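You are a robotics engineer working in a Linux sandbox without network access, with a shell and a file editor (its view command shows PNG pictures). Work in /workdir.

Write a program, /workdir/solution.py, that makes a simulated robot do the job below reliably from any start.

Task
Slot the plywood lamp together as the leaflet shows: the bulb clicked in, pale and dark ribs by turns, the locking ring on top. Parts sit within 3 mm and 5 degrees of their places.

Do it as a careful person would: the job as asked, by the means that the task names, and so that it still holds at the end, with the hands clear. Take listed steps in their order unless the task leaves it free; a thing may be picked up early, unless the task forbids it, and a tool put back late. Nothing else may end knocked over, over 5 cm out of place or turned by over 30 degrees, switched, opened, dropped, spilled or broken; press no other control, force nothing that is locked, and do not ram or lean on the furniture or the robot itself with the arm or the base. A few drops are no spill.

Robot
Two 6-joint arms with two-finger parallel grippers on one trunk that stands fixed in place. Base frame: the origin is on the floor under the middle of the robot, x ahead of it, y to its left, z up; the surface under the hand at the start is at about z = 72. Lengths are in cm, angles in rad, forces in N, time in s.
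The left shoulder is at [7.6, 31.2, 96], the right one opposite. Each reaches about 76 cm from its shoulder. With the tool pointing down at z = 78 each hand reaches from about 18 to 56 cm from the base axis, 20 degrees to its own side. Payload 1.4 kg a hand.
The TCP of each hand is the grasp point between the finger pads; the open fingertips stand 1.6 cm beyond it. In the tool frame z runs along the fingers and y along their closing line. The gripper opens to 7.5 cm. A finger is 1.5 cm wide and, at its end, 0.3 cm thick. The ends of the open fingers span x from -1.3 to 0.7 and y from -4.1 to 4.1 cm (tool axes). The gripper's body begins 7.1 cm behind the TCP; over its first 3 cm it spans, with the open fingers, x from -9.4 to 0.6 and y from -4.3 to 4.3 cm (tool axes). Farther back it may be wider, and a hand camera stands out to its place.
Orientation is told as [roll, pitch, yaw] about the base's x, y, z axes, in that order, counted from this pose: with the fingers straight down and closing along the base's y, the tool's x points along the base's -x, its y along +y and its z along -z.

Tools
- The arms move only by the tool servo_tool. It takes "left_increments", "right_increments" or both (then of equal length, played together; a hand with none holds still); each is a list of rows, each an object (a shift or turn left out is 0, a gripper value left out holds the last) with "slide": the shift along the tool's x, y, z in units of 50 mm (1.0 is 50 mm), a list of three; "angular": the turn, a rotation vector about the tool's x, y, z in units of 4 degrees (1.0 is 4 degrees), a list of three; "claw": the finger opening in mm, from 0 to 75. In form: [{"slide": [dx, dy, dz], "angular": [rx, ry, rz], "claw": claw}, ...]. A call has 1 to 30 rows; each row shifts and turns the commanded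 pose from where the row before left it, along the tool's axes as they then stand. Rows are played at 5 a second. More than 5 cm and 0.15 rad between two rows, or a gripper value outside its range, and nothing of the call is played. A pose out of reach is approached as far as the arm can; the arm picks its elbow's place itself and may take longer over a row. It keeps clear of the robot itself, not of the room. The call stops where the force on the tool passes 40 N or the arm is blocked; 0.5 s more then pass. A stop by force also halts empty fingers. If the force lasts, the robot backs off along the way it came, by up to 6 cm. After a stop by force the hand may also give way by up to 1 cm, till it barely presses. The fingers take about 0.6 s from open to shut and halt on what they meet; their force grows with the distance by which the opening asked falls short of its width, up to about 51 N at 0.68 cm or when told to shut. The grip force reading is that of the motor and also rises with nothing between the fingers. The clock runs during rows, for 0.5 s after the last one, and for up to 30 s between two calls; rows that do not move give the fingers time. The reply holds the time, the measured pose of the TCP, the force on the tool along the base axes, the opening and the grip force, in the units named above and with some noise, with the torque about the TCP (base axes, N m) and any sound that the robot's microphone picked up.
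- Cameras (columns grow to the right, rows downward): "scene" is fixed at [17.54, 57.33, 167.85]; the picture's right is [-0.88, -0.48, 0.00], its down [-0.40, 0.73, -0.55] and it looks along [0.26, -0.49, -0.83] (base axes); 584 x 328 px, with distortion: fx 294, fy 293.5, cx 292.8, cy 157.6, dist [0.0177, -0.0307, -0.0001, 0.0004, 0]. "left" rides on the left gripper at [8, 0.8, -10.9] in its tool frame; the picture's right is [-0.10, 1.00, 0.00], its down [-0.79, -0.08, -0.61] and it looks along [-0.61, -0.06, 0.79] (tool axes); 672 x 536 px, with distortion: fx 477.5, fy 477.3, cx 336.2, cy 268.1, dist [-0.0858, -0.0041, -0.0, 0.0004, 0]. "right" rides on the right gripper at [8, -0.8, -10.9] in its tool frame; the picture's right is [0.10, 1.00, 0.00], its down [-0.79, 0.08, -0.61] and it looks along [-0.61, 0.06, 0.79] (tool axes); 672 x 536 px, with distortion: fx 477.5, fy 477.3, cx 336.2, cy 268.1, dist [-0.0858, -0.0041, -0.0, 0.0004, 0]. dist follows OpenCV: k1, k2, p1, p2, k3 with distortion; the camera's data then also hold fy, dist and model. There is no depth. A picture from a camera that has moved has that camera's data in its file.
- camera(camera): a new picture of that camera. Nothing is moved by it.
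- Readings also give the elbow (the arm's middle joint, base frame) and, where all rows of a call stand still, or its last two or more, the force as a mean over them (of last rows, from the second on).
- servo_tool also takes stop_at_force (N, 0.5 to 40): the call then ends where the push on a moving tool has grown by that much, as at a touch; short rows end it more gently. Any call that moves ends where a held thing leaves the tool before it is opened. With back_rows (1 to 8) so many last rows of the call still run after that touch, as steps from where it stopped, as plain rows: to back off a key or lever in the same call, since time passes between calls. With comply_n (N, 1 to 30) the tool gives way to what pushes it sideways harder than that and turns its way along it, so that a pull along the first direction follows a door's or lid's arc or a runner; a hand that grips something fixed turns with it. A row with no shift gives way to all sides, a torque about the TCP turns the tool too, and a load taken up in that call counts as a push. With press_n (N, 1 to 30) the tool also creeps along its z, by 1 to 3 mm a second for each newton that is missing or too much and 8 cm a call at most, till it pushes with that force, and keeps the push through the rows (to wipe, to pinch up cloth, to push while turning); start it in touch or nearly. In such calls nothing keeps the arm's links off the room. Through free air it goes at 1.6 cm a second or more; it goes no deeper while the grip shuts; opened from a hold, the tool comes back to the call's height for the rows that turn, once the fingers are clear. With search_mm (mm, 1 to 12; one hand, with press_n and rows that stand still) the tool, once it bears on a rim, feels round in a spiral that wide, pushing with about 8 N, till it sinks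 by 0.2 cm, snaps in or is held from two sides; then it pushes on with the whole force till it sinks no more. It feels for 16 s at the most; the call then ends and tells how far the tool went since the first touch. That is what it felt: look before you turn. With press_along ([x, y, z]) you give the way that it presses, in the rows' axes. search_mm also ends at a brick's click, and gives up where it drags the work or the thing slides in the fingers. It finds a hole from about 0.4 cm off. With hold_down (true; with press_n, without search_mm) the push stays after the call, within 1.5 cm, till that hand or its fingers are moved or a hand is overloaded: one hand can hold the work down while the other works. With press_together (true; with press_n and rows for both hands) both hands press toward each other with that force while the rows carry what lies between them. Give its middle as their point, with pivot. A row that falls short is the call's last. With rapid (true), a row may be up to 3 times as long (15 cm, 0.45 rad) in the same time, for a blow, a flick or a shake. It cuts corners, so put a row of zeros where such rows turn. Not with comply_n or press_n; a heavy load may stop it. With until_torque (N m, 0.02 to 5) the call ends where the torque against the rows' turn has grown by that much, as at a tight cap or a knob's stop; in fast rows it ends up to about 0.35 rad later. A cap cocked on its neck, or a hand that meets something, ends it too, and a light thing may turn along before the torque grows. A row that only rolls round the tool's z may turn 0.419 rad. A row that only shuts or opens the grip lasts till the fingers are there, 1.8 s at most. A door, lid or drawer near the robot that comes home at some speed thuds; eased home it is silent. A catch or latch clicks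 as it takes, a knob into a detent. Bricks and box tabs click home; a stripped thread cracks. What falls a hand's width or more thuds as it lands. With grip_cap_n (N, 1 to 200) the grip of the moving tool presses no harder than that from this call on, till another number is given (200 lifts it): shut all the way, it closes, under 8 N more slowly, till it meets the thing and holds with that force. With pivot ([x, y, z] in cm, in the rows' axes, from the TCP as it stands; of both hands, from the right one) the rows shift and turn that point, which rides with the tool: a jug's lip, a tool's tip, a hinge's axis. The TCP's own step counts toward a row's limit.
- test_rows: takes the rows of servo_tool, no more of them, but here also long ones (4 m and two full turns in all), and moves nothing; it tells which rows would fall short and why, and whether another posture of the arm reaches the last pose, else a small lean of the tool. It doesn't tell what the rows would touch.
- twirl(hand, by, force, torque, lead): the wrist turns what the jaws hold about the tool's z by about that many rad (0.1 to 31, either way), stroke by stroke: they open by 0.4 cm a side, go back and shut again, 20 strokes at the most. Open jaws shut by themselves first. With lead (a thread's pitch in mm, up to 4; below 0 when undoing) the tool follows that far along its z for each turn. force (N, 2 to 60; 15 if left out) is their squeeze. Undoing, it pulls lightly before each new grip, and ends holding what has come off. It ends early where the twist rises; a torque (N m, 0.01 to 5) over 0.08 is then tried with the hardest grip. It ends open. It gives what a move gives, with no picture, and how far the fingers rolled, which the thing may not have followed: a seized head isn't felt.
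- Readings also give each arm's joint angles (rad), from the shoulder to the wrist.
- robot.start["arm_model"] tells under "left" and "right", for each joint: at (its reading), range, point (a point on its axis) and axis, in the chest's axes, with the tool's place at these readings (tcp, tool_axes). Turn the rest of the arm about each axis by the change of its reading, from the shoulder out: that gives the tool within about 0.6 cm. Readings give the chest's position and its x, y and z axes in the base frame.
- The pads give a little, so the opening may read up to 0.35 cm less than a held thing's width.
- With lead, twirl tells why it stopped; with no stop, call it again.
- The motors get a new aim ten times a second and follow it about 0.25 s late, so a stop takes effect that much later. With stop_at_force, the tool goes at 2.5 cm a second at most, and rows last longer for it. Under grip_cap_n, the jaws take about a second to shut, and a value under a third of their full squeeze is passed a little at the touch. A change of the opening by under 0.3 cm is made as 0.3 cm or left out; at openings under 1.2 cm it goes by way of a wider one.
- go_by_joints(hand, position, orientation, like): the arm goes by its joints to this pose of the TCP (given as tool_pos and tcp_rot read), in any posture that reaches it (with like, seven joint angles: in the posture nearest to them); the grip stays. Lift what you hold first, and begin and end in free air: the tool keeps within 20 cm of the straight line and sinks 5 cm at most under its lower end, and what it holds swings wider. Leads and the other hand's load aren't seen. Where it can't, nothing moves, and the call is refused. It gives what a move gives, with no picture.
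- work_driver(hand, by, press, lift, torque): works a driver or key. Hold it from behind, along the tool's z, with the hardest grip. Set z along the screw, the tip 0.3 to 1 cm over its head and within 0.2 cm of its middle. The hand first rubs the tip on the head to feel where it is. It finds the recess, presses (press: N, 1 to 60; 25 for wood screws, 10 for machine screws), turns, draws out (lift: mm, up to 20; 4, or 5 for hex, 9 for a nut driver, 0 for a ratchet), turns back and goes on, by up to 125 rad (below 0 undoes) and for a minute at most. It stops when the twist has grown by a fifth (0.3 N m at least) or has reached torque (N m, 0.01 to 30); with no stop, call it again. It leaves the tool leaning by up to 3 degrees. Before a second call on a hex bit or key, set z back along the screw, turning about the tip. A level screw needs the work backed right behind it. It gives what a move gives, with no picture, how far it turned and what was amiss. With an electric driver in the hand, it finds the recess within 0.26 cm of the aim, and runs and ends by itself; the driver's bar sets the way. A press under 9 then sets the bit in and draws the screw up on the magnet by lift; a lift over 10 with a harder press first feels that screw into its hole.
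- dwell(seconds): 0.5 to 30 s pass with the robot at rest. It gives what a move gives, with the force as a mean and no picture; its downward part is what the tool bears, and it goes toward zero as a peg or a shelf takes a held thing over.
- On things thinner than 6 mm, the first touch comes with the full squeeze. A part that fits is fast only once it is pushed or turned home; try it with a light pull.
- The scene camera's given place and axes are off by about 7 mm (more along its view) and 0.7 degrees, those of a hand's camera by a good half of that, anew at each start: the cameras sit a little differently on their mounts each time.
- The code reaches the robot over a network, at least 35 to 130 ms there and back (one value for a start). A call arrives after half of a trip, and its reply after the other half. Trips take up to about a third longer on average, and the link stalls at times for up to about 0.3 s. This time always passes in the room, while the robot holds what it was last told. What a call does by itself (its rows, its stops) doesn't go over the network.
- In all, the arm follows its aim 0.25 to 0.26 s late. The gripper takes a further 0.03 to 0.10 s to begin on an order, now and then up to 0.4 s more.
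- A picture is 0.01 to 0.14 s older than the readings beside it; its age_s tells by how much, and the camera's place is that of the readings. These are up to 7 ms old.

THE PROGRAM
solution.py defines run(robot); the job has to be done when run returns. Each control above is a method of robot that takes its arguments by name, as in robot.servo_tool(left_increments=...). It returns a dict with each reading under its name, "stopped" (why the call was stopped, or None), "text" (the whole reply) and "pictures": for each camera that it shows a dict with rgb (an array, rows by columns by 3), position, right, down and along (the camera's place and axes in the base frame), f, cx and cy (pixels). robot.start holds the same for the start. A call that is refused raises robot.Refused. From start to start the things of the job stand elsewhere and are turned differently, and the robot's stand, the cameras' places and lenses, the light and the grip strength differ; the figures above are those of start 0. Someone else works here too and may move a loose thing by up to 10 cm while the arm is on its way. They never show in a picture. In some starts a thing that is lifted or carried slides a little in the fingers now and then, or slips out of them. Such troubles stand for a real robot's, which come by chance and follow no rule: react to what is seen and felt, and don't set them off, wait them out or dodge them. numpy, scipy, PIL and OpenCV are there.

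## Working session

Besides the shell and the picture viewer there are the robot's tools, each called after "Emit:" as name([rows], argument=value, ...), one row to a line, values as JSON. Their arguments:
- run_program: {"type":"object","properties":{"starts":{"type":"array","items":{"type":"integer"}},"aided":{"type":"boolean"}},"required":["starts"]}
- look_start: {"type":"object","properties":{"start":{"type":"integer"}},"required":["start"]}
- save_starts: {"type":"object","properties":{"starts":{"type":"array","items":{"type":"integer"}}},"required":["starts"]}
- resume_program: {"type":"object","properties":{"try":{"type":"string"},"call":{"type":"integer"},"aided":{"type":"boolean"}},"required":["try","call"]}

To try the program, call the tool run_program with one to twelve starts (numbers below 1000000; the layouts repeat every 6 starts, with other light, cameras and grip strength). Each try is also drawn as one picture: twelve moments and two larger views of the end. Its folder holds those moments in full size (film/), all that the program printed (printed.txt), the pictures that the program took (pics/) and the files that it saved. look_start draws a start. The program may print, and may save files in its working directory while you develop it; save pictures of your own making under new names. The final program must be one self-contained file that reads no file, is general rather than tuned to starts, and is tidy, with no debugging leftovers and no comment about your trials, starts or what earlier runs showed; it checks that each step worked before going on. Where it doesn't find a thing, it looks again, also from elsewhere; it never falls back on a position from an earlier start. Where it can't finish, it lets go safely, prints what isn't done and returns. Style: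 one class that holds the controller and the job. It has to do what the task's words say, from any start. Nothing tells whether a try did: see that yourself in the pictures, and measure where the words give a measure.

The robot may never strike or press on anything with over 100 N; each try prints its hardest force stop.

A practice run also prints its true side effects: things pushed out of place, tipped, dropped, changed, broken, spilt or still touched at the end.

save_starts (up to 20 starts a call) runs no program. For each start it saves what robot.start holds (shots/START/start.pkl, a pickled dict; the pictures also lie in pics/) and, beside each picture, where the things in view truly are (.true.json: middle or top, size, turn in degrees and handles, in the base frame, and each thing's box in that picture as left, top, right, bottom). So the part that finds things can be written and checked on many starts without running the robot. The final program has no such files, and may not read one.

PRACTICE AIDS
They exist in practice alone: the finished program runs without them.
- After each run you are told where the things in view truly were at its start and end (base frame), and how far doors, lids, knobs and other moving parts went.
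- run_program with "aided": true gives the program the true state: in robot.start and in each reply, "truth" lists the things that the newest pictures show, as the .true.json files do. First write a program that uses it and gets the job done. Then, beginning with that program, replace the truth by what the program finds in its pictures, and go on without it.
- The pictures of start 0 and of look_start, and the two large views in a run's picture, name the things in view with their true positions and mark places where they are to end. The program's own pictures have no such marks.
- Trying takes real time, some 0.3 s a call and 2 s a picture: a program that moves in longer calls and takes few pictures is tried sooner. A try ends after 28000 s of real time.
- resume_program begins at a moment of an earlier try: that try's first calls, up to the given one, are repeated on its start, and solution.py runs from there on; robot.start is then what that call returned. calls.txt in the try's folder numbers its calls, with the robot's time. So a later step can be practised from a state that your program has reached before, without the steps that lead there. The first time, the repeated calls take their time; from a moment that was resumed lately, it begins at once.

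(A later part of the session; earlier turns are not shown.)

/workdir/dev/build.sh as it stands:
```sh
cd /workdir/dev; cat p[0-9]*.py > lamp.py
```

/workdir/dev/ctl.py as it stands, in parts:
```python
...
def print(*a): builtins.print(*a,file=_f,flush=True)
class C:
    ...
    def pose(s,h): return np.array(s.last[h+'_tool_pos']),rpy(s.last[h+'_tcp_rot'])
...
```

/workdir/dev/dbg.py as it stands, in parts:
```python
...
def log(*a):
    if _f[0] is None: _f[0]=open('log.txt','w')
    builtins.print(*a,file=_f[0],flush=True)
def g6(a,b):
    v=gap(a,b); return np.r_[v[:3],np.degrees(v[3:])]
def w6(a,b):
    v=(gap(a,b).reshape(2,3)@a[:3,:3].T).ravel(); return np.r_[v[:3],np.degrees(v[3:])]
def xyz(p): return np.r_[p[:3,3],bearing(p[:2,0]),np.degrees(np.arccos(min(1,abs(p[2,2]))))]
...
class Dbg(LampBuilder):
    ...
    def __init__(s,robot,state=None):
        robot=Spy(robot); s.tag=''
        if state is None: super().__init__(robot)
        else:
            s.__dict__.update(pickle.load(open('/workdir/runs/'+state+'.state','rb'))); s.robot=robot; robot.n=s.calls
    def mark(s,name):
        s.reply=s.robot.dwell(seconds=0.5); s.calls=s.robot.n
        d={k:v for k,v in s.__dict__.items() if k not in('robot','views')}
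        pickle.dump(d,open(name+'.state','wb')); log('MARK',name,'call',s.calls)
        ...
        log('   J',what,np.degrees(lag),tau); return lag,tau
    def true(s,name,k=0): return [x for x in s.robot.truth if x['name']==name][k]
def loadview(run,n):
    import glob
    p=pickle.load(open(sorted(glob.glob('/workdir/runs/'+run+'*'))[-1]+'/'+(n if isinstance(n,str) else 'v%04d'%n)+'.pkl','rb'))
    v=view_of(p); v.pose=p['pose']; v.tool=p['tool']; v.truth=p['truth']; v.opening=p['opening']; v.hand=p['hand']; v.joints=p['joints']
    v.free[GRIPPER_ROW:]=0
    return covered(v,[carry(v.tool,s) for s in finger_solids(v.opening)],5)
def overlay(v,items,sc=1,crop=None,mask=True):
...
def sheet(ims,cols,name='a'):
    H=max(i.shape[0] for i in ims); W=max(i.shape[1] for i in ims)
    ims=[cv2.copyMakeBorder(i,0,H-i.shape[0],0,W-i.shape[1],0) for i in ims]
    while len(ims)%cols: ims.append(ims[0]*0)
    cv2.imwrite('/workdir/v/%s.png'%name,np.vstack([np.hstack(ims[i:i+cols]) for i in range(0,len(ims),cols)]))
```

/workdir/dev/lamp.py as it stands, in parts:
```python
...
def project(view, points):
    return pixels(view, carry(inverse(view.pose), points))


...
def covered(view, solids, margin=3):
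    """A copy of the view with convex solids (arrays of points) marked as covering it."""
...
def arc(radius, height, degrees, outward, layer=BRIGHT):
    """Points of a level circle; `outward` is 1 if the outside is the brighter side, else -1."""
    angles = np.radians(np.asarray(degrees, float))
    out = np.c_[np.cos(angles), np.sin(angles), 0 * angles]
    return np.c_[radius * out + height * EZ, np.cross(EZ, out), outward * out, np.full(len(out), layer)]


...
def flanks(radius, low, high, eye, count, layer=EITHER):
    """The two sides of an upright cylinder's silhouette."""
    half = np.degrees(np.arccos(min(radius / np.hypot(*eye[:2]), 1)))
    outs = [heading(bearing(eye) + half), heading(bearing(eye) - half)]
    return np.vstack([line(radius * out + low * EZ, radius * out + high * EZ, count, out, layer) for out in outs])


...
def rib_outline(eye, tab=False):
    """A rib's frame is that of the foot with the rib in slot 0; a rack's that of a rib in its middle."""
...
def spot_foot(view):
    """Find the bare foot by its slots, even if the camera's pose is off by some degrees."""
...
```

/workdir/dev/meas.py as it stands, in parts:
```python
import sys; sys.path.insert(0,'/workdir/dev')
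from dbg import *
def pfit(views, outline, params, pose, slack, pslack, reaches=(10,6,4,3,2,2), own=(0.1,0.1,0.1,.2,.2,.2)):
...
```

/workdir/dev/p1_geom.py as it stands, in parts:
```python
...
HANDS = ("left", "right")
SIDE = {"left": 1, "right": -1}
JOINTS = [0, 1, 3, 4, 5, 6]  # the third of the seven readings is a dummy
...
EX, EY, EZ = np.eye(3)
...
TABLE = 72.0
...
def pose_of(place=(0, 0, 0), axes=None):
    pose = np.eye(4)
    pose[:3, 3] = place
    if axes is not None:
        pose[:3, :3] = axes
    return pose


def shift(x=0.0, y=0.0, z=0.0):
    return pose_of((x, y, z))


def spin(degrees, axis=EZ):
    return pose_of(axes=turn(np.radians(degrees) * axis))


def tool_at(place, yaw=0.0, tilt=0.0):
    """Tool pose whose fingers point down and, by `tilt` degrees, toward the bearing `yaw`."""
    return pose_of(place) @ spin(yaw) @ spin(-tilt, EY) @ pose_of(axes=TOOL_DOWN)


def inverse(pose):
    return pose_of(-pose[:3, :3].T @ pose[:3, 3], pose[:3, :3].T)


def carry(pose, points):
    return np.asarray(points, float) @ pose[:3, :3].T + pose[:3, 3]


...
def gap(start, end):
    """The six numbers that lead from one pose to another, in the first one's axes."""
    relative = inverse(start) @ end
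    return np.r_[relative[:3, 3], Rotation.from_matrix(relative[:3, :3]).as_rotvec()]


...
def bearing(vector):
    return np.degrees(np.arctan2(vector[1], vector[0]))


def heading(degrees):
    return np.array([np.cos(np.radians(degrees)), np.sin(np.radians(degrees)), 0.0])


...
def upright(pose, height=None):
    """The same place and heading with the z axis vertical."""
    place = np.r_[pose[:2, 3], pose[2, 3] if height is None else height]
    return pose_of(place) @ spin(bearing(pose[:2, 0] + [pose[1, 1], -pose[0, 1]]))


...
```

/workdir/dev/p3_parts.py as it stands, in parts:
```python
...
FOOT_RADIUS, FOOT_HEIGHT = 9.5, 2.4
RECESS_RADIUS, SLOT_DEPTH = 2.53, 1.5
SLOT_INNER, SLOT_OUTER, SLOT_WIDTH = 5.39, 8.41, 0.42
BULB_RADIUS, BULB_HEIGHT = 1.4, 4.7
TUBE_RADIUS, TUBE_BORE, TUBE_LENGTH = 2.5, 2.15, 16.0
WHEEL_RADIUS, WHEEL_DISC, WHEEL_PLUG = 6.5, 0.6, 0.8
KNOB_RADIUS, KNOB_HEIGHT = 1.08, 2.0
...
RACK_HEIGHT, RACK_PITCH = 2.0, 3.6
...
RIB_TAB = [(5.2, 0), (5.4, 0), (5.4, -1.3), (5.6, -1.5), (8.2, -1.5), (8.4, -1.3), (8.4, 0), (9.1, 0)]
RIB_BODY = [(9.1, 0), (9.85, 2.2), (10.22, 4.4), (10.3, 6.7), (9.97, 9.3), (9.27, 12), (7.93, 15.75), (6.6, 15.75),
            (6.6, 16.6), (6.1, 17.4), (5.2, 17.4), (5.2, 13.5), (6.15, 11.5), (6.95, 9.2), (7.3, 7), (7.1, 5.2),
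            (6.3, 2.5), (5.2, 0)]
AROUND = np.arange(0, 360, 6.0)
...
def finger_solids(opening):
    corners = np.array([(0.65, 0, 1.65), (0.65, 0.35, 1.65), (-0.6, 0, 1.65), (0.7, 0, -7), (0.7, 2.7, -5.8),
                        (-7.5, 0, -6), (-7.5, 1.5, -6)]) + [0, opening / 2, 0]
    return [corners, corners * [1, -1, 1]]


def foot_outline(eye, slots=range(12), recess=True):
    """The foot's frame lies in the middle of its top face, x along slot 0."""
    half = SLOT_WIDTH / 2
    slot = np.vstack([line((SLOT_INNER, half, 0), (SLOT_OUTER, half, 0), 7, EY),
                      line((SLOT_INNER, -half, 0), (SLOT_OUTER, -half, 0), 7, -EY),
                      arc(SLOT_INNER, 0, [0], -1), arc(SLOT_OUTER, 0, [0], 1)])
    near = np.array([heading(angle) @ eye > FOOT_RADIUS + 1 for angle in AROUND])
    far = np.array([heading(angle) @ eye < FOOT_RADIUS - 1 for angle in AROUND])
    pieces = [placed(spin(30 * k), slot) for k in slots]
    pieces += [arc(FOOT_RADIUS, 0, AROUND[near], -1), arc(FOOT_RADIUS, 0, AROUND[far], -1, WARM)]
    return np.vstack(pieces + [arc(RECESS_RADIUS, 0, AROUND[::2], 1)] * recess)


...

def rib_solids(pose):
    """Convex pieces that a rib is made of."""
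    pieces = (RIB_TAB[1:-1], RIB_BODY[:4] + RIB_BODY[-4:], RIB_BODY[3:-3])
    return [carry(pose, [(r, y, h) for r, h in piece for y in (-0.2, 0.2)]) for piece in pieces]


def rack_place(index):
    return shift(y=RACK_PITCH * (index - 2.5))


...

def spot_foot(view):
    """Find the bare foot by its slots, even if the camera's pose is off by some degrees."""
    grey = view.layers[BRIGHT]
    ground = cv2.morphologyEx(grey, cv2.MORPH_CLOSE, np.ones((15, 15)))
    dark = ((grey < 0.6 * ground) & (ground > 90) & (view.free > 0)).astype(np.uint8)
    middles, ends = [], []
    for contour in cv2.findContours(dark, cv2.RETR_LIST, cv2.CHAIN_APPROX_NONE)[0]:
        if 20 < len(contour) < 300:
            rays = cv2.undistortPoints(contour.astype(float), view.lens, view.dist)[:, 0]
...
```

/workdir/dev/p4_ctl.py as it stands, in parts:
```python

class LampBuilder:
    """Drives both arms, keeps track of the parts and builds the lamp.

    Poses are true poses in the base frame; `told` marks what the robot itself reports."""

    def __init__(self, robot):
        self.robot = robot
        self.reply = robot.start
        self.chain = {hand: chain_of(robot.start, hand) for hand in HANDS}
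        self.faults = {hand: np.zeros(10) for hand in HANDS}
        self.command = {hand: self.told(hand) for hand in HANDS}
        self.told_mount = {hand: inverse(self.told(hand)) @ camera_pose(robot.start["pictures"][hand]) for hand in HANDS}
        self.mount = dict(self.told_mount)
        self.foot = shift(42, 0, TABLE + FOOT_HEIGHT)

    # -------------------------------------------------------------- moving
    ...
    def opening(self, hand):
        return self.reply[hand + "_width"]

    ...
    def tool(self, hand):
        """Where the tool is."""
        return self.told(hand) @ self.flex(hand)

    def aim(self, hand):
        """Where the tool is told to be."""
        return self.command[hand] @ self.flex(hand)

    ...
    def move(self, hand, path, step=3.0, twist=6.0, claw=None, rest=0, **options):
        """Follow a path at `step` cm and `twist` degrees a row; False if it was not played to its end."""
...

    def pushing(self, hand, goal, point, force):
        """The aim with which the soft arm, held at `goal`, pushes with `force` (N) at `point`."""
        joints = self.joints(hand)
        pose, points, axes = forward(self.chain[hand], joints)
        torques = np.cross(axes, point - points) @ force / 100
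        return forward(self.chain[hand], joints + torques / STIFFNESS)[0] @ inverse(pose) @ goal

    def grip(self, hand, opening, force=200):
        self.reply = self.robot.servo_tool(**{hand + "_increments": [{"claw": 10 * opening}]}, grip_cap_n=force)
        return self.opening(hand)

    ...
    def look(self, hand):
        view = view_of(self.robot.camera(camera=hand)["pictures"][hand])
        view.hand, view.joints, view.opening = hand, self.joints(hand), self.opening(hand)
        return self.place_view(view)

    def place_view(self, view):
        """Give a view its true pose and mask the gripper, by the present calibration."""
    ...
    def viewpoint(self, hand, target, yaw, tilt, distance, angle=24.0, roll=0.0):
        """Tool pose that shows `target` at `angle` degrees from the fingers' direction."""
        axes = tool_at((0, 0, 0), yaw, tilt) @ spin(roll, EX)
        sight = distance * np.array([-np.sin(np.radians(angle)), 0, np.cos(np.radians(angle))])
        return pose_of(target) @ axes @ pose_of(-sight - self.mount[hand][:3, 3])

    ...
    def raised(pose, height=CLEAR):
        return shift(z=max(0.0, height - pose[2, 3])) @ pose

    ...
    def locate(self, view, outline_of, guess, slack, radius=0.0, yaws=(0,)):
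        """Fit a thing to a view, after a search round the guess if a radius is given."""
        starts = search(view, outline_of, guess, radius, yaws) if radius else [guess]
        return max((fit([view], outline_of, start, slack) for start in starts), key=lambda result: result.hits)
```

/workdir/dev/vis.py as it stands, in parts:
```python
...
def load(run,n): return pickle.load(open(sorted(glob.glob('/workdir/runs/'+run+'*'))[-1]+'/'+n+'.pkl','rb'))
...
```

```bash
cd /workdir; cut -c1-200 runs/009_start0/log.txt
```

```text
   J (0, 0, -4) [-0.11  0.79  0.4   1.8  -0.21 -0.29] [-0.14 -1.28 -0.5  -0.21  0.02  0.02]
      F [-1.0, 0.1, 4.6] moved [-0.07  0.03 -0.06 -0.14  0.05 -0.32]
   J (0, 0, -10) [-0.15  1.59  1.25  4.62 -0.1  -0.22] [ 0.01 -2.77 -1.24 -0.52 -0.05 -0.02]
      F [-1.3, 0.6, 9.7] moved [-0.14  0.07 -0.14 -0.24  0.08 -0.26]
   J (0, 4, -10) [ 0.58  1.32  1.94  6.68 -2.93  0.77] [-1.14 -3.53 -2.39 -1.07  0.47 -0.13]
      F [-0.9, -3.3, 10.7] moved [-0.21  0.23 -0.2   0.02  0.23 -0.03]
   J (0, -4, -10) [-0.74  1.65  0.72  2.41  2.53 -0.95] [ 1.07 -2.19 -1.3  -0.57 -0.55  0.15]
      F [1.4, 2.9, 7.0] moved [-0.22 -0.22 -0.09 -0.58  0.33 -0.67]
   J (4, 0, -10) [ 0.29  1.51  0.21  0.53 -1.06  0.16] [-0.56 -2.29 -0.23 -0.02  0.18 -0.08]
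      F [-4.2, 0.1, 9.7] moved [ 0.01  0.12 -0.07  0.09 -0.03  0.06]
   J (-4, 0, -10) [-0.16  1.13  2.51  8.69  1.26 -0.3 ] [ 0.57 -3.9  -3.02 -1.4  -0.3   0.12]
      F [2.7, 0.8, 10.9] moved [-0.44 -0.09 -0.22 -0.33  0.42 -0.49]
   J (0, 0, -18) [ 0.05  2.03  2.77  8.15  0.25 -0.13] [-0.01 -4.93 -2.31 -1.   -0.14  0.04]
      F [-2.0, 1.0, 17.0] moved [-0.37  0.05 -0.29 -0.11  0.58 -0.29]
   J (0, 0, 0) [ 0.11  0.09 -0.02 -0.08  0.17 -0.1 ] [-0.27  0.33  0.5   0.24  0.16 -0.04]
      F [-1.2, -0.3, -0.4] moved [-0.02  0.    0.03  0.18 -0.07 -0.11]
see foot [ 0.12 -0.06 -0.09  0.28 -0.07  0.38] 248 1.0 rib [-0.    0.02  0.01  0.12 -0.01 -0.07] 39 0.66
     [-0.    0.1   0.91 -0.09  0.05 -0.1 ] [-1.3, 0.8, 2.3]
MARK low call 70
TRIAL 0.2 0 1.5
    over [-0.02  0.2   0.61 -0.09  0.05 -0.22] [0.1, 0.5, 0.1]
    down [ 0.04  0.09 -0.18 -0.01  0.06 -0.13] [0.2, -0.1, 1.0]
    y0.0 [ 0.03 -0.01 -0.22  0.17 -0.04 -0.05] [0.8, -0.5, -0.6]
    y-0.2 [ 0.03 -0.04 -0.23  0.39 -0.14 -0.08] [0.6, -0.8, 0.2]
    y-0.4 [ 0.04 -0.09 -0.26  0.71 -0.29 -0.12] [1.0, -0.2, 0.2]
    y-0.6 [ 0.03 -0.1  -0.28  0.87 -0.28 -0.17] [0.4, -0.9, 0.4]
    y-0.8 [ 0.02 -0.11 -0.31  1.23 -0.38 -0.31] [-0.1, -0.7, -0.1]
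    home [ 0.02  0.14 -1.08  0.59 -0.11 -0.16] [-3.5, 3.3, 8.4]
[37.2, -0.3, 82.5] 1 [43.8, -4.6, 73.2] -92.0
    up [ 0.28 -0.09  0.81 -0.06 -0.58  0.01] [0.3, 0.0, -0.7]
see foot [ 0.02  0.13  0.06 -0.05  0.05 -0.16] 242 1.0 rib [-0.    0.03  0.   -0.01 -0.01 -0.2 ] 36 0.61
TRIAL -0.2 0 1.5
    over [-0.14 -0.23  0.78  0.3   0.13  0.19] [0.9, -2.4, -0.3]
    down [-0.2  -0.14  0.24  0.34  0.49  0.1 ] [-3.2, 1.0, 7.4]
    y-0.0 [-0.18  0.01  0.23  0.16  0.59  0.03] [-1.0, 1.8, 3.5]
    y0.2 [-0.14  0.06  0.22  0.03  0.6   0.15] [-1.4, 1.9, 2.8]
    y0.4 [ 0.05  0.13 -0.23 -0.13  0.14  0.19] [0.6, -0.4, -0.2]
    y0.6 [ 0.06  0.15 -0.33 -0.31  0.15  0.35] [0.4, 0.1, -0.1]
    home [-0.03 -0.07 -1.08  0.16  0.45  0.32] [-3.0, 0.5, 6.4]
[37.1, -0.4, 82.5] 1 [43.8, -4.6, 73.2] -92.0
    up [ 0.28 -0.16  0.63 -0.09 -0.5   0.35] [-0.3, -0.3, -1.0]
see foot [-0.04 -0.08 -0.01  0.04  0.01  0.11] 244 1.0 rib [ 0.    0.03 -0.   -0.   -0.   -0.16] 40 0.68
TRIAL 0.2 3 1.5
    over [0.01 0.08 0.45 0.25 2.64 0.18] [1.1, 0.1, -0.1]
    down [ 0.09  0.15 -0.31 -0.01  2.85  0.07] [0.8, 0.5, 0.4]
    y0.0 [ 0.07  0.02 -0.28 -0.01  2.79  0.3 ] [-0.1, -1.4, 0.7]
    y-0.2 [ 0.05 -0.04 -0.28  0.06  2.85  0.34] [0.4, -0.6, 0.1]
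    y-0.4 [ 0.05 -0.09 -0.33  0.51  2.92 -0.06] [1.2, -1.6, -0.1]
    home [ 0.01  0.01 -1.07  0.16  0.19 -0.23] [-3.2, 2.3, 6.6]
[37.1, -0.4, 82.5] 1 [43.8, -4.6, 73.2] -92.0
    up [ 0.36 -0.15  0.59 -0.15 -0.7  -0.1 ] [-1.3, 0.5, -0.8]
see foot [-0.01 -0.05  0.01 -0.03  0.01  0.07] 244 1.0 rib [ 0.    0.06 -0.   -0.1  -0.   -0.35] 39 0.66
TRIAL -0.2 3 1.5
    over [-0.08 -0.21  0.47  0.09  2.62  0.13] [-0.3, 0.8, 2.9]
    down [-0.19 -0.17  0.38  0.3   3.56  0.13] [-1.9, 2.0, 4.2]
    y-0.0 [-0.18 -0.09  0.4   0.22  3.56  0.1 ] [-1.6, 1.7, 2.6]
    y0.2 [-0.2  -0.06  0.43 -0.09  3.77  0.22] [-0.9, 1.5, 3.0]
    y0.4 [-0.21 -0.03  0.42 -0.38  3.81  0.32] [-1.2, 1.5, 4.2]
    y0.6 [-0.2   0.01  0.42 -0.58  3.8   0.47] [-1.9, 2.4, 2.6]
    y0.8 [-0.2   0.04  0.38 -1.05  3.76  0.57] [-1.3, 2.1, 6.3]
    y-0.0 [-0.32 -0.21  0.42 -0.43  3.67  0.47] [-2.5, 1.2, 6.7]
    y-0.4 [-0.37 -0.25  0.41  0.14  3.65  0.13] [-3.2, 0.6, 6.9]
    y-0.8 [-0.44 -0.29  0.39  0.7   3.77 -0.28] [-3.2, 1.0, 7.9]
    home [-1.44  0.09  0.23  0.43  2.78  0.16] [-1.3, 2.2, 6.8]
[38.1, -0.9, 83.8] 2 [43.8, -4.6, 73.2] -92.0
    up [ 0.03 -0.31  0.63 -0.2  -0.38  0.19] [0.6, -1.0, -0.8]
see foot [ 0.01  0.08  0.03  0.01  0.   -0.07] 248 0.99 rib [ 0.    0.06 -0.   -0.18  0.   -0.37] 50 0.85
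TRIAL 0 0 1.5
    over [-0.14 -0.27  0.51 -0.03  0.07  0.  ] [-0.5, -0.1, 0.3]
    down [-0.57 -0.06  0.36  0.3   0.93 -0.  ] [-0.8, 0.5, 2.4]
    y0.0 [-0.58 -0.1   0.36  0.29  0.93 -0.  ] [-0.3, 0.1, 3.2]
    y-0.2 [-0.59 -0.19  0.32  0.33  0.99  0.07] [-0.3, 0.1, 3.3]
    y-0.4 [-0.61 -0.22  0.32  0.41  0.99  0.11] [0.1, -0.2, 2.7]
    y-0.6 [-0.67 -0.24  0.33  0.61  1.06  0.08] [-0.1, -0.3, 3.6]
    y-0.8 [-0.67 -0.28  0.33  0.99  1.03 -0.17] [-2.0, -0.5, 4.9]
    y0.0 [-0.64  0.    0.33  0.76  1.15 -0.2 ] [-0.6, -0.1, 2.2]
    y0.4 [-0.59  0.06  0.33  0.3   1.12  0.07] [-0.4, 0.7, 2.1]
    y0.8 [-0.6   0.19  0.33 -0.03  1.24  0.35] [-0.3, 1.9, 2.2]
    home [-1.49  0.06  0.25  0.65  2.9   0.34] [-1.8, 1.7, 6.7]
[38.1, -1.0, 83.8] 2 [43.8, -4.6, 73.2] -92.0
    up [ 0.06 -0.36  0.69 -0.24 -0.51  0.29] [0.7, 0.0, -0.7]
see foot [ 0.01 -0.04 -0.02 -0.01 -0.02  0.01] 247 0.99 rib [ 0.    0.04 -0.   -0.12  0.   -0.25] 50 0.85
```

```bash
cd /workdir; ls runs/009_start0/*.pkl | head -3; python3 - <<'E'
import sys,glob; sys.path.insert(0,'dev')
from dbg import *
GRIP=tool_at((9.3,0,6.0),180,45)
vs=[loadview('007',n) for n in('gripped','lifted','hover5')]+[loadview('009',int(sorted(glob.glob('runs/009_start0/v*.pkl'))[k][-8:-4])) for k in(0,1)]
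for v in vs: print([x for x in v.truth if x['name']=='pale rib'][5], xyz(v.tool))
sheet([overlay(v,[(lambda e:rib_outline(e,True),v.tool@inverse(GRIP))],3,(295,0,90,240),mask=False) for v in vs],5)
E
```

```text
runs/009_start0/v0068.pkl
runs/009_start0/v0079.pkl
runs/009_start0/v0081.pkl
{'name': 'pale rib', 'centre': [52.7, 16.6, 82.0], 'size': [5.1, 0.4, 18.9], 'yaw': 167.0, 'tilt': 0, 'foot_top_z': [72.5, 91.4]} [ 50.9   17.43  79.59 167.9   44.89]
{'name': 'pale rib', 'centre': [52.2, 16.7, 83.7], 'size': [5.1, 0.4, 18.9], 'yaw': 167.0, 'tilt': 0, 'foot_top_z': [74.3, 93.2]} [ 50.48  17.57  81.99 167.79  43.89]
{'name': 'pale rib', 'centre': [37.0, -0.4, 87.1], 'size': [5.1, 0.4, 18.9], 'yaw': 148.0, 'tilt': 1, 'foot_top_z': [77.6, 96.6]} [ 35.53   0.7   85.55 148.96  45.27]
{'name': 'pale rib', 'centre': [37.1, -0.5, 84.4], 'size': [5.1, 0.4, 18.9], 'yaw': 148.0, 'tilt': 1, 'foot_top_z': [75.0, 93.9]} [ 35.54   0.59  82.85 148.83  45.02]
{'name': 'pale rib', 'centre': [37.2, -0.3, 82.5], 'size': [5.1, 0.4, 18.9], 'yaw': 148.0, 'tilt': 1, 'foot_top_z': [73.0, 92.0]} [ 35.51   0.66  80.77 149.48  44.92]
```

View /workdir/v/a.png

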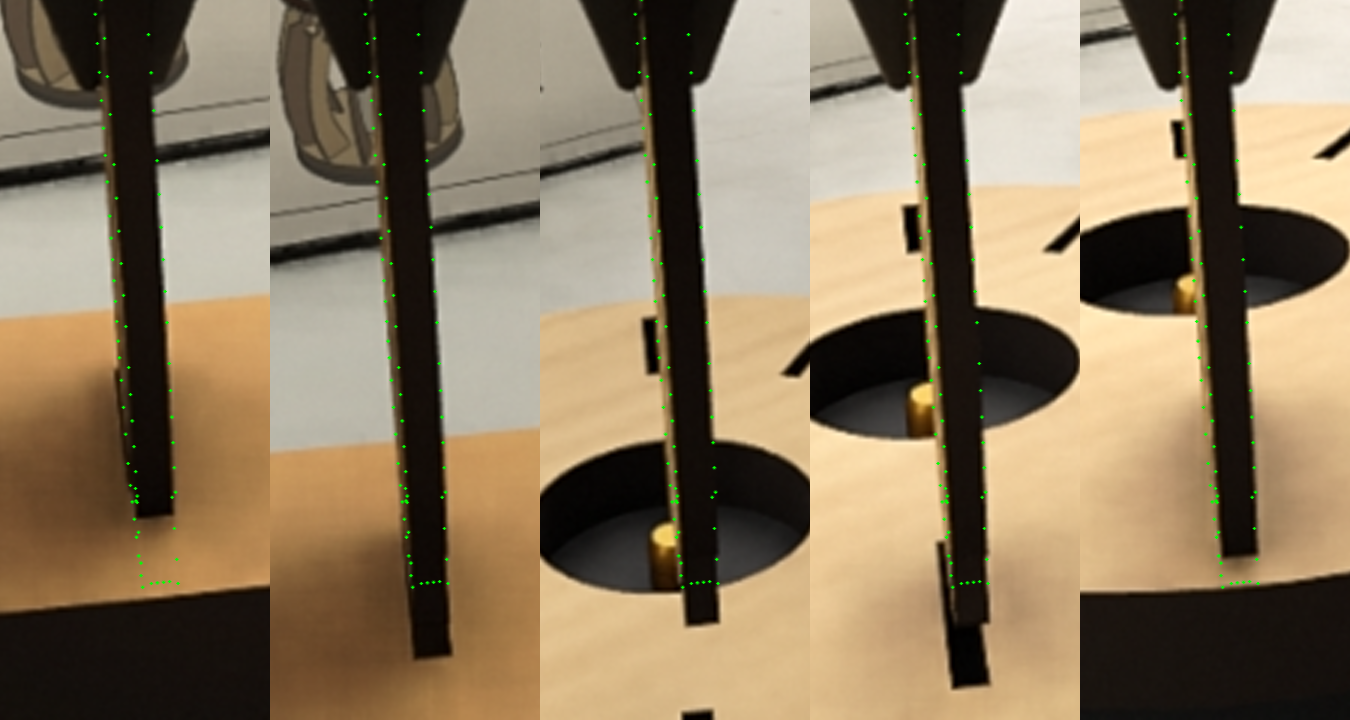

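```bash
cd /workdir
cat >> dev/dbg.py <<'E'
def replaced(run,state='cal'):
    "views of a run, placed with the calibration of a saved state"
    import glob
    d=sorted(glob.glob('/workdir/runs/'+run+'*'))[-1]
    c=LampBuilder.__new__(LampBuilder); c.__dict__.update(pickle.load(open(d+'/'+state+'.state','rb')))
    out=[]
    for f in sorted(glob.glob(d+'/v*.pkl')):
        n=int(f[-8:-4])
        if n<c.calls: v=c.place_view(loadview(run,n)); v.n=n; out.append(v)
    return c,out
E
cat > /tmp/w/t1.py <<'E'
import sys; sys.path.insert(0,'/workdir/dev')
from dbg import *
c,vs=replaced('007')
parts=dict(bulb=(bulb_outline,72,(0,),(.5,.5,.2,.1,.1,.01)),tube=(tube_outline,88,(0,),(.5,.5,.5,.5,.5,.01)),wheel=(wheel_outline,73.4,range(0,30,6),(.5,.5,.5,1,1,3)),ring=(ring_outline,73.6,(0,),(.5,.5,.5,1,1,.01)))
for name,(o,z,yaws,slack) in parts.items():
    t=time.time(); print(name)
    for v in vs[::1]:
        if (v.hand=='left')!=(name=='ring'): continue
        r=c.locate(v,o,shift(45,0,z),slack,55,yaws); print('  ',v.n,xyz(r.pose)[:4],r.hits,round(r.share,2))
    print(time.time()-t)
sheet([cv2.resize(overlay(v,[],mask=False),None,fx=.33,fy=.33,interpolation=cv2.INTER_AREA) for v in vs],7)
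E
python3 /tmp/w/t1.py
```

```text
bulb
   18 [37.24 23.05 71.96  0.  ] 20 0.47
   20 [78.6   0.43 71.96  0.  ] 31 0.67
   22 [79.37  3.18 71.98  0.  ] 25 0.54
   24 [92.73 24.13 71.98 -0.  ] 19 0.41
   26 [97.07 12.1  71.93  0.  ] 14 0.39
   28 [ 30.46 -11.71  71.98  -0.  ] 37 1.0
   30 [ 30.55 -11.65  72.04  -0.  ] 39 0.85
1.8184711933135986
tube
   18 [53.93 15.35 87.86  0.  ] 24 0.49
   20 [62.57 -5.94 88.09 -0.  ] 97 0.98
   22 [62.7  -6.21 87.95 -0.  ] 96 0.97
   24 [69.13 40.39 87.39  0.  ] 26 0.39
   26 [62.47 -6.   87.94 -0.  ] 81 0.89
   28 [63.1  -5.79 87.31  0.  ] 37 0.8
   30 [ 53.84 -24.08  87.66  -0.  ] 24 0.56
1.9322502613067627
wheel
   18 [33.76 22.1  72.69 23.29] 42 0.25
   20 [98.1  -0.51 73.06  2.02] 49 0.4
   22 [36.78 19.96 73.24 10.15] 50 0.29
   24 [ 95.57 -13.09  73.18   4.3 ] 47 0.41
   26 [20.84 28.16 73.35 20.29] 45 0.38
   28 [16.33 20.09 73.38 17.95] 52 0.46
   30 [34.07 21.24 73.14 -1.37] 42 0.41
13.710540771484375
ring
   3 [ 79.16 -13.17  73.49   0.  ] 15 0.32
   5 [ 97.98 -12.04  73.39  -0.  ] 18 0.21
   7 [74.98  7.85 73.52 -0.  ] 14 0.25
   9 [ 97.88 -11.41  73.64   0.  ] 14 0.25
   11 [ 21.   -42.06  73.66   0.  ] 10 0.21
   13 [ 18.45 -25.5   73.4   -0.  ] 12 0.2
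   15 [ 79.31 -11.49  73.63   0.  ] 11 0.42
2.759028911590576
```

View /workdir/v/a.png

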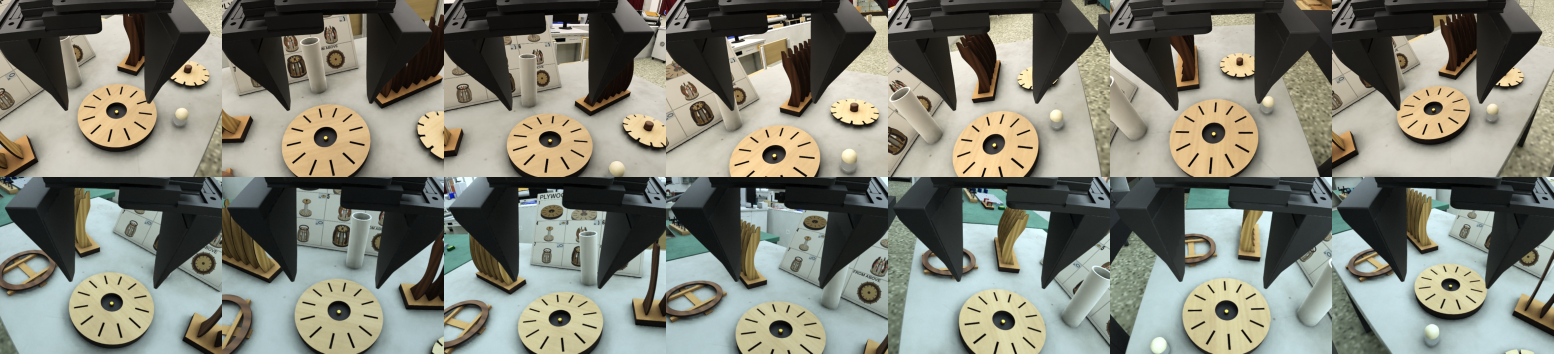

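```bash
cd /workdir; cat > /tmp/w/m5.py <<'E'
import sys; sys.path.insert(0,'/workdir/dev')
from meas import *
c,vs=replaced('007')
vs=[vs[k] for k in(0,1,5,8)]+[loadview('006','bulb1')]
ims=[]
for v in vs:
    f=spot_foot(v)
    def o(p,eye):
        r,top,floor,R=p; b=bearing(eye)
        return np.vstack([flanks(r,floor+.1,top-.2,eye,5,WARM)*[1,1,1,1,1,1,-1,-1,-1,1],arc(r-.04,top,b+180+np.arange(-60,61,20),-1,WARM),arc(r,floor,b+np.arange(-50,51,25),-1,WARM),arc(R,floor,b+180+np.arange(-40,41,5),-1),arc(R,0,AROUND,1)])
    p,P=pfit([v],o,[.3,-.5,-1.4,2.53],f,(.001,)*6,[.2,.4,.4,.2],reaches=(5,4,3,2),own=(.001,)*6)
    u=project(v,f[:3,3]); ims.append(overlay(v,[(lambda e:o(p,e),P[0])],3,(u[0]-50,u[1]-50,100,100)))
sheet(ims,5)
E
python3 /tmp/w/m5.py
```

```text
params [0.453, -0.321, -1.376, 2.515] pose [43.47 -4.24 74.32 -1.89  0.04] hits 97 / 99 med 0.1
params [0.479, -0.377, -1.359, 2.519] pose [43.48 -4.29 74.45 -1.95  0.37] hits 97 / 99 med 0.1
params [0.492, -0.377, -1.362, 2.52] pose [43.45 -4.2  74.3  -1.7   0.29] hits 86 / 99 med 0.1
params [0.469, -0.364, -1.357, 2.509] pose [43.53 -4.17 74.47 -1.55  0.21] hits 99 / 99 med 0.12
params [0.46, -0.386, -1.371, 2.508] pose [43.53 -4.61 74.44 -2.2   0.36] hits 81 / 84 med 0.11
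```

View /workdir/v/a.png

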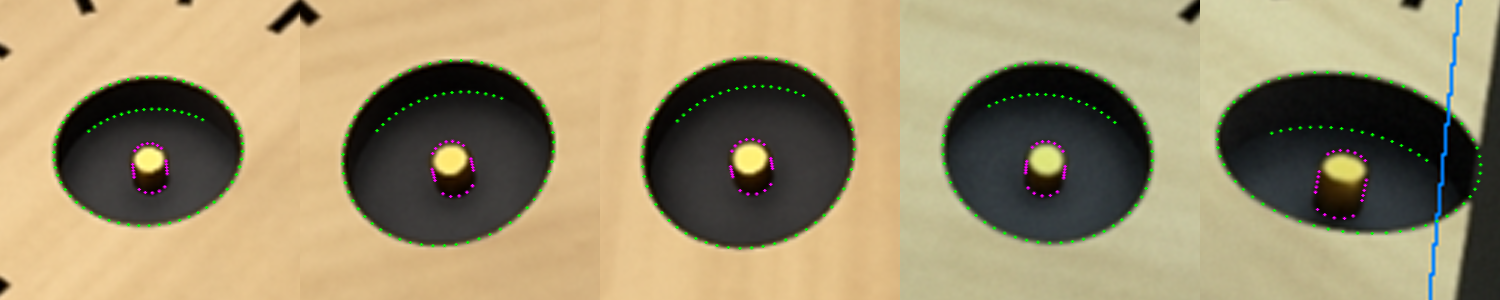

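```bash
cd /workdir
python3 - <<'E'
s=open('dev/p3_parts.py').read()
s=s.replace("RECESS_RADIUS, SLOT_DEPTH = 2.53, 1.5","RECESS_RADIUS, RECESS_DEPTH, PIN_TOP = 2.52, 1.4, -0.4")
s=s.replace('''def foot_outline''','''def hand_solids(opening):
    body = [(x, y, z) for x in (-9.4, 2) for y in (-5, 5) for z in (-7, -10)]
    wrist = [(x, y, z) for x in (-4, 4) for y in (-4, 4) for z in (-10, -24)]
    camera = [(x, y, z) for x in (2, 10) for y in (-2.5, 2.5) for z in (-9, -13)]
    return finger_solids(opening) + [np.array(box, float) for box in (body, wrist, camera)]


def cylinder(radius, low, high):
    return np.vstack([arc(radius, height, AROUND[::3], 1)[:, :3] for height in (low, high)])


def foot_outline''')
i=s.index('def rib_solids'); j=s.index('def rack_place')
s=s[:i]+s[j:]
s=s.replace('''def spot_foot''','''def kind_of(name, outline, solids, level, slack, yaws=(0,), least=30):
    """What is known of a kind of part: `level` is its frame's height where it lies at first."""
    return SimpleNamespace(name=name, outline=outline, solids=solids, level=level, slack=slack, yaws=yaws, least=least)


RIB_SOLIDS = [np.array([(r, y, h) for r, h in piece for y in (-0.2, 0.2)])
              for piece in (RIB_TAB[1:-1], RIB_BODY[:4] + RIB_BODY[-4:], RIB_BODY[3:-3])]
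BULB = kind_of("bulb", bulb_outline, [cylinder(BULB_RADIUS, 0, BULB_HEIGHT)], TABLE, (0.5, 0.5, 0.15, 0.1, 0.1, 0.01), least=25)
TUBE = kind_of("tube", tube_outline, [cylinder(TUBE_RADIUS, -TUBE_LENGTH, 0)], TABLE + TUBE_LENGTH, (0.5, 0.5, 0.5, 0.7, 0.7, 0.01))
WHEEL = kind_of("wheel", wheel_outline, [cylinder(WHEEL_RADIUS, -WHEEL_DISC, 0), cylinder(KNOB_RADIUS, 0, KNOB_HEIGHT)],
                TABLE + WHEEL_DISC + WHEEL_PLUG, (0.5, 0.5, 0.5, 1, 1, 3), range(-12, 13, 6), 60)
RING = kind_of("ring", ring_outline, [], TABLE + 1.6, (0.5, 0.5, 0.5, 1, 1, 0.01), least=40)
RACK = kind_of("rack", rack_outline, [], TABLE + RACK_HEIGHT, (1, 1, 0.7, 1, 1, 3), range(-8, 9, 4), 80)
RIB = kind_of("rib", lambda eye: rib_outline(eye, tab=True), RIB_SOLIDS, None, (0.5, 0.05, 0.5, 0.3, 3, 0.3))


def spot_foot''')
open('dev/p3_parts.py','w').write(s)

s=open('dev/p4_ctl.py').read()
s=s.replace("        self.foot = shift(42, 0, TABLE + FOOT_HEIGHT)\n","""        self.lead = np.eye(4)  # by how much the working hand is aimed beyond its goal, against friction
        self.foot = shift(42, 0, TABLE + FOOT_HEIGHT)
        self.last_seen = {}  # of each loose part, by name
        self.built = []  # the parts in the lamp, with their poses in the foot's frame
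""")
s=s.replace('''    def pushing(''','''    def creep(self, hand, path, step=0.4, twist=1.5, rest=1):
        return self.move(hand, [self.lead @ goal for goal in path], step, twist, rest=rest)

    def approach(self, hand, stages, step=0.5):
        """Go through poses one by one, making up for the lag seen at each; returns the last miss (cm)."""
        self.lead = np.eye(4)
        for stage in stages:
            if not self.creep(hand, [stage], step, 2.0):
                raise Trouble(f"the {hand} hand is kept from its goal")
            self.lead = stage @ inverse(self.tool(hand)) @ self.lead
        return np.linalg.norm(gap(self.tool(hand), stages[-1])[:3])

    def pushing(''')
s=s.replace("class LampBuilder:","Trouble = RuntimeError\n\n\nclass LampBuilder:")
open('dev/p4_ctl.py','w').write(s)
E
cat > dev/p5_job.py <<'E'

    # -------------------------------------------------------------- finding

    def shoulder_bearing(self, hand, pose):
        return bearing(pose[:3, 3] - self.chain[hand].points[0])

    def survey(self, kind, views):
        """The best find of a part in any of the views, anywhere within reach."""
        finds = []
        for view in views:
            result = self.locate(view, kind.outline, shift(45, 0, kind.level), kind.slack, 50, kind.yaws)
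            if self.is_sure(kind, result) and 22 < result.pose[0, 3] < 72:
                finds.append(result)
        return max(finds, key=lambda result: result.hits * result.share).pose if finds else None

    @staticmethod
    def is_sure(kind, result, share=0.75):
        return result.share > share and result.hits >= kind.least

    def find(self, hand, kind, tilt, distance):
        """Look for a part where it was last seen, then all round there."""
        last = upright(self.last_seen[kind.name], kind.level)
        yaw = self.shoulder_bearing(hand, last)
        for aside, farther in ((0, 0), (0, 10), (9, 8), (-9, 8)):
            target = last[:3, 3] + aside * heading(yaw + 90)
            goal = self.viewpoint(hand, target, yaw, tilt, distance + farther)
            if self.move(hand, [self.raised(self.aim(hand)), self.raised(goal)], claw=7.5, rest=1):
                result = self.locate(self.look(hand), kind.outline, last, kind.slack, 14, kind.yaws)
                if self.is_sure(kind, result):
                    self.last_seen[kind.name] = result.pose
                    return result.pose
        raise Trouble(f"the {kind.name} is not to be found")

    def lamp_solids(self, foot):
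        return [carry(foot @ pose, solid) for kind, pose in self.built for solid in kind.solids]

    def see_foot(self, view, solids=()):
        """The foot's pose as this view shows it."""
        for radius, yaws in ((1.2, (0,)), (12, range(-12, 13, 6))):
            clear = covered(view, self.lamp_solids(self.foot) + list(solids))
            outline = lambda eye: foot_outline(eye, recess=len(self.built) < 2)
            result = self.locate(clear, outline, self.foot, (1, 1, 1, 1, 1, 2), radius, yaws)
            if result.share > 0.6 and result.hits > 50:
                self.foot = upright(result.pose, TABLE + FOOT_HEIGHT)
                return result.pose
        raise Trouble("the lamp's foot is not to be seen")

    def post_watch(self, hand, direction):
        """Send a hand to where it sees the whole lamp from the given side."""
        goal = self.viewpoint(hand, self.foot[:3, 3] + 8 * EZ, direction + 180, 25, 37, 28)
        if not self.move(hand, [self.raised(self.aim(hand)), goal], claw=7.5, rest=1):
            raise Trouble(f"the {hand} hand cannot get a view of the lamp")

    def watch(self, hand, kind, held):
        """Where the held part is in the foot's frame, as the other hand's camera shows it."""
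        view = self.look(OTHER[hand])
        tool = self.tool(hand)
        view = covered(view, [carry(tool, solid) for solid in hand_solids(self.opening(hand))], 5)
        slack = np.maximum(kind.slack, (0.5, 0.5, 0.5, 1.5, 1.5, 0))
        result = self.locate(view, kind.outline, tool @ held, slack, 1.0)
        foot = self.see_foot(view, [carry(result.pose, solid) for solid in kind.solids])
        return inverse(foot) @ result.pose, result

    # -------------------------------------------------------------- picking and fitting

    def pick(self, hand, kind, grasp_of, opening, width, tilt, distance):
        """Grasp a part; returns its pose in the tool's frame."""
        for _ in range(4):
            pose = self.find(hand, kind, tilt, distance)
            for back in (5.0, 0.0):
                grasp = grasp_of(pose)
                goal = grasp @ shift(z=-back)
                if back:
                    self.move(hand, [self.raised(goal), goal], claw=opening, rest=1)
                else:
                    self.approach(hand, [grasp @ shift(z=-1), grasp], 1.0)
                result = self.locate(self.look(hand), kind.outline, pose, kind.slack, 1.0)
                if not self.is_sure(kind, result, 0.6):
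                    break
                pose = result.pose
            else:
                self.approach(hand, [grasp_of(pose)] * 2)
                if abs(self.grip(hand, 0) - width) < 0.45:
                    held = inverse(self.tool(hand)) @ pose
                    return held
                self.grip(hand, opening)
            self.move(hand, [self.aim(hand) @ shift(z=-5)])
        raise Trouble(f"the {kind.name} cannot be grasped")

    def facing(self, hand, pose):
        """A round part's pose, turned so that its x axis points away from the hand's shoulder."""
        return pose @ spin(self.shoulder_bearing(hand, pose) - bearing(pose[:2, 0]))

    def seek(self, hand, goal, tip, push, sways, depth):
        """Bear lightly on what lies under `tip` and rub about until the tip has sunk by `depth`."""
        for group in sways:
            self.creep(hand, [self.pushing(hand, pose_of(0.15 * (sway - EZ)) @ goal, tip, 1.2 * sway - push * EZ)
                              for sway in group], 0.3)
            if (tip - carry(self.tool(hand) @ inverse(goal), tip))[2] > depth:
                return True
        return False
E
python3 - <<'E'
s=open('/workdir/dev/p1_geom.py').read()
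s=s.replace('SIDE = {','OTHER = {"left": "right", "right": "left"}\nSIDE = {')
open('/workdir/dev/p1_geom.py','w').write(s)
s=open('/workdir/dev/dbg.py').read()
s=s.replace("s.robot=robot; robot.n=s.calls","s.robot=robot; robot.n=s.calls\n            for k,v in dict(lead=np.eye(4),last_seen={},built=[]).items(): s.__dict__.setdefault(k,v)\n            s.built=[(getattr(lamp,k.upper()),p) for k,p in s.built]")
s=s.replace("if k not in('robot','views')}","if k not in('robot','views')}; d['built']=[(k.name,p) for k,p in s.built]")
s=s.replace('''    def true(s,name''','''    def locate(s,view,o,guess,slack,radius=0.0,yaws=(0,)):
        r=super().locate(view,o,guess,slack,radius,yaws)
        if s.verbose: log('   locate',getattr(o,'__name__',''),getattr(view,'n',''),'r',radius,w6(guess,r.pose),r.hits,round(r.share,2))
        return r
    def true(s,name''')
open('/workdir/dev/dbg.py','w').write(s)
E
sh dev/build.sh
cat > solution.py <<'E'
import sys; sys.path.insert(0,'/workdir/dev')
from dbg import *
def spiral(turns,top):
    t=np.arange(1,8*turns+1); return [top*(k/len(t))*heading(45*k) for k in t]
def run(robot):
    c=Dbg(robot,'007_start0/cal'); c.verbose=False
    views=replaced('007')[1]
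    for kind in(BULB,TUBE,WHEEL,RING):
        t=time.time(); c.last_seen[kind.name]=c.survey(kind,views); log(kind.name,xyz(c.last_seen[kind.name]),time.time()-t)
    h='right'; c.verbose=True
    G=tool_at((0,0,3.2),0,10)
    held=c.pick(h,BULB,lambda p:c.facing(h,p)@G,4.5,2.8,10,28)
    held=held@spin(c.shoulder_bearing(h,c.tool(h))-bearing((c.tool(h)@held)[:2,0])); log('held',g6(inverse(G),held))
    c.look(h,'b0')
    c.move(h,[shift(z=5)@c.aim(h)],step=1.5)
    seat=c.facing(h,c.foot)
    c.move(h,[seat@shift(z=2)@inverse(held)],rest=1)
    c.post_watch('left',125)
    v=c.look(h,'b1'); r=c.locate(v,bulb_outline,v.tool@held,(.2,.03,.5,.5,.5,.01),0.6); held=inverse(v.tool)@r.pose
    seat=c.facing(h,c.see_foot(v,[carry(r.pose,BULB.solids[0])]))
    log('own',g6(seat,r.pose)); rel,r=c.watch(h,BULB,held); log('watch',g6(seat,c.foot@rel))
    c.mark('bulb')
    goal=seat@shift(z=PIN_TOP)@inverse(held)
    c.approach(h,[shift(z=z)@goal for z in(1.3,.7,.3)])
    tip=carry(seat,[0,0,PIN_TOP])
    def where(s=''): log('   >',s,g6(seat,c.tool(h)@held))
    where(); c.seek(h,goal,tip,2.5,[[0*EX]],.3); where('down')
    c.verbose=False
    sp=spiral(3,1.5)
    for k in range(0,24,2):
        if c.seek(h,goal,tip,2.5,[sp[k:k+2]],.3): where('in'); break
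        where(k)
    c.verbose=True; c.mark('bulb2')
    for f in(5,10,15,20,26):
        now=c.tool(h)@held; g=seat@shift(z=(inverse(seat)@now)[2,3])@inverse(held)
        c.move(h,[c.pushing(h,g,tip,-f*EZ)],step=.6,twist=2,rest=2); where(f)
    g=c.tool(h); c.move(h,[g],step=1,twist=3,rest=1); where('relaxed')
    c.grip(h,4); c.move(h,[shift(z=5)@g],step=1); c.look(h,'b2'); c.look('left','b3')
    c.built.append((BULB,shift(z=-1.4))); c.mark('bulbdone')
E
```

```text
(no output)
```

Emit:
resume_program(try="007_start0", call=32, aided=true)

```text
start 0: the program crashed; ended at 79 s after 8 calls; force stops 0; side effects: none; picture: runs/010_start0/film.png
truly, at the start (base frame, cm): lamp foot middle [43.8, -4.6, 73.2], turned -92.0 degrees; diffuser tube middle [62.9, -6.5, 80.0], turned -101.0 degrees; notched wheel middle [36.1, -30.0, 73.7], turned -76.0 degrees; pale rib middle [56.8, 34.2, 81.9], turned 167.0 degrees; pale rib middle [56.0, 30.7, 81.9], turned 167.0 degrees; pale rib middle [55.1, 27.2, 81.9], turned 167.0 degrees; pale rib middle [54.3, 23.7, 81.9], turned 167.0 degrees; pale rib middle [53.5, 20.2, 81.9], turned 167.0 degrees; pale rib middle [52.7, 16.7, 81.9], turned 167.0 degrees; dark rib middle [51.6, -22.4, 81.9], turned -172.0 degrees; dark rib middle [52.1, -25.9, 81.9], turned -172.0 degrees; dark rib middle [52.7, -29.5, 81.9], turned -172.0 degrees; dark rib middle [53.2, -33.1, 81.9], turned -172.0 degrees; dark rib middle [53.7, -36.6, 81.9], turned -172.0 degrees; dark rib middle [54.2, -40.2, 81.9], turned -172.0 degrees; locking ring middle [34.5, 20.8, 73.3], turned -83.0 degrees
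truly, at the end (base frame, cm): lamp foot middle [43.8, -4.6, 73.2], turned -92.0 degrees; diffuser tube middle [62.9, -6.5, 80.0], turned -101.0 degrees; notched wheel middle [36.1, -30.0, 73.7], turned -76.0 degrees; pale rib middle [56.8, 34.2, 81.9], turned 167.0 degrees; pale rib middle [56.0, 30.7, 81.9], turned 167.0 degrees; pale rib middle [55.1, 27.2, 81.9], turned 167.0 degrees; pale rib middle [54.3, 23.7, 81.9], turned 167.0 degrees; pale rib middle [53.5, 20.2, 81.9], turned 167.0 degrees; pale rib middle [52.7, 16.7, 81.9], turned 167.0 degrees; dark rib middle [51.6, -22.4, 81.9], turned -172.0 degrees; dark rib middle [52.1, -25.9, 81.9], turned -172.0 degrees; dark rib middle [52.7, -29.5, 81.9], turned -172.0 degrees; dark rib middle [53.2, -33.1, 81.9], turned -172.0 degrees; dark rib middle [53.7, -36.6, 81.9], turned -172.0 degrees; dark rib middle [54.2, -40.2, 81.9], turned -172.0 degrees; locking ring middle [34.5, 20.8, 73.3], turned -83.0 degrees
Traceback (most recent call last):
  File "solution.py", line 12, in run
    held=c.pick(h,BULB,lambda p:c.facing(h,p)@G,4.5,2.8,10,28)
  File "/workdir/dev/lamp.py", line 805, in pick
    pose = self.find(hand, kind, tilt, distance)
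  File "/workdir/dev/lamp.py", line 768, in find
    raise Trouble(f"the {kind.name} is not to be found")
RuntimeError: the bulb is not to be found
```

```bash
cd /workdir; cut -c1-220 runs/010_start0/log.txt
```

```text
bulb [ 30.47 -11.71  71.98  -0.     0.  ] 3.1627347469329834
tube [62.47 -6.13 88.14  0.    0.79] 3.03155255317688
wheel [ 36.05 -29.77  73.46  14.14   0.22] 23.279696226119995
ring [34.   21.25 73.56 -0.    0.05] 3.676260232925415
  33  r at [ 24.95 -15.19  94.91] lag [-0.31 -0.27 -0.09  0.14  0.31 -0.14] F [-0.7, -0.4, -0.4] w 7.51  
   locate bulb_outline 34 r 14 [ 0.04  0.22  0.03  0.    0.   -0.  ] 34 0.74
  35  r at [ 20.86 -18.14  95.07] lag [ 0.09  0.12  0.07  0.37 -0.02 -0.02] F [0.2, 0.7, 1.2] w 7.51  
   locate bulb_outline 36 r 14 [ 0.02  0.2   0.01  0.    0.   -0.  ] 31 0.67
  37  r at [ 16.09 -10.65  94.99] lag [-0.2  -0.27 -0.01  0.03  0.22  0.01] F [-0.2, -0.6, -0.3] w 7.51  
   locate bulb_outline 38 r 14 [ 0.09  0.54  0.02  0.    0.   -0.  ] 26 0.57
  39  r at [ 26.77 -25.15  94.74] lag [-0.29 -0.34 -0.26 -0.13  0.08 -0.44] F [-0.8, 1.0, -0.6] w 7.51  
   locate bulb_outline 40 r 14 [-0.04 -0.19 -0.03  0.    0.    0.  ] 34 0.74
```

```bash
cd /workdir; python3 - <<'E'
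import sys; sys.path.insert(0,'dev')
from dbg import *
ims=[];ims2=[]
for n in(34,36,38,40):
    v=loadview('010',n); r=LampBuilder.locate(None,v,bulb_outline,shift(30.5,-11.5,72),BULB.slack,1); u=project(v,r.pose[:3,3]+3*EZ)
    ims.append(overlay(v,[(bulb_outline,r.pose)],4,(u[0]-40,u[1]-40,80,80)))
    w=SimpleNamespace(**vars(v)); w.rgb=np.dstack([np.clip(v.layers[1]*4+100,0,255)]*3); ims2.append(overlay(w,[(bulb_outline,r.pose)],4,(u[0]-40,u[1]-40,80,80)))
sheet(ims+ims2,4)
E
```

```text
(no output)
```

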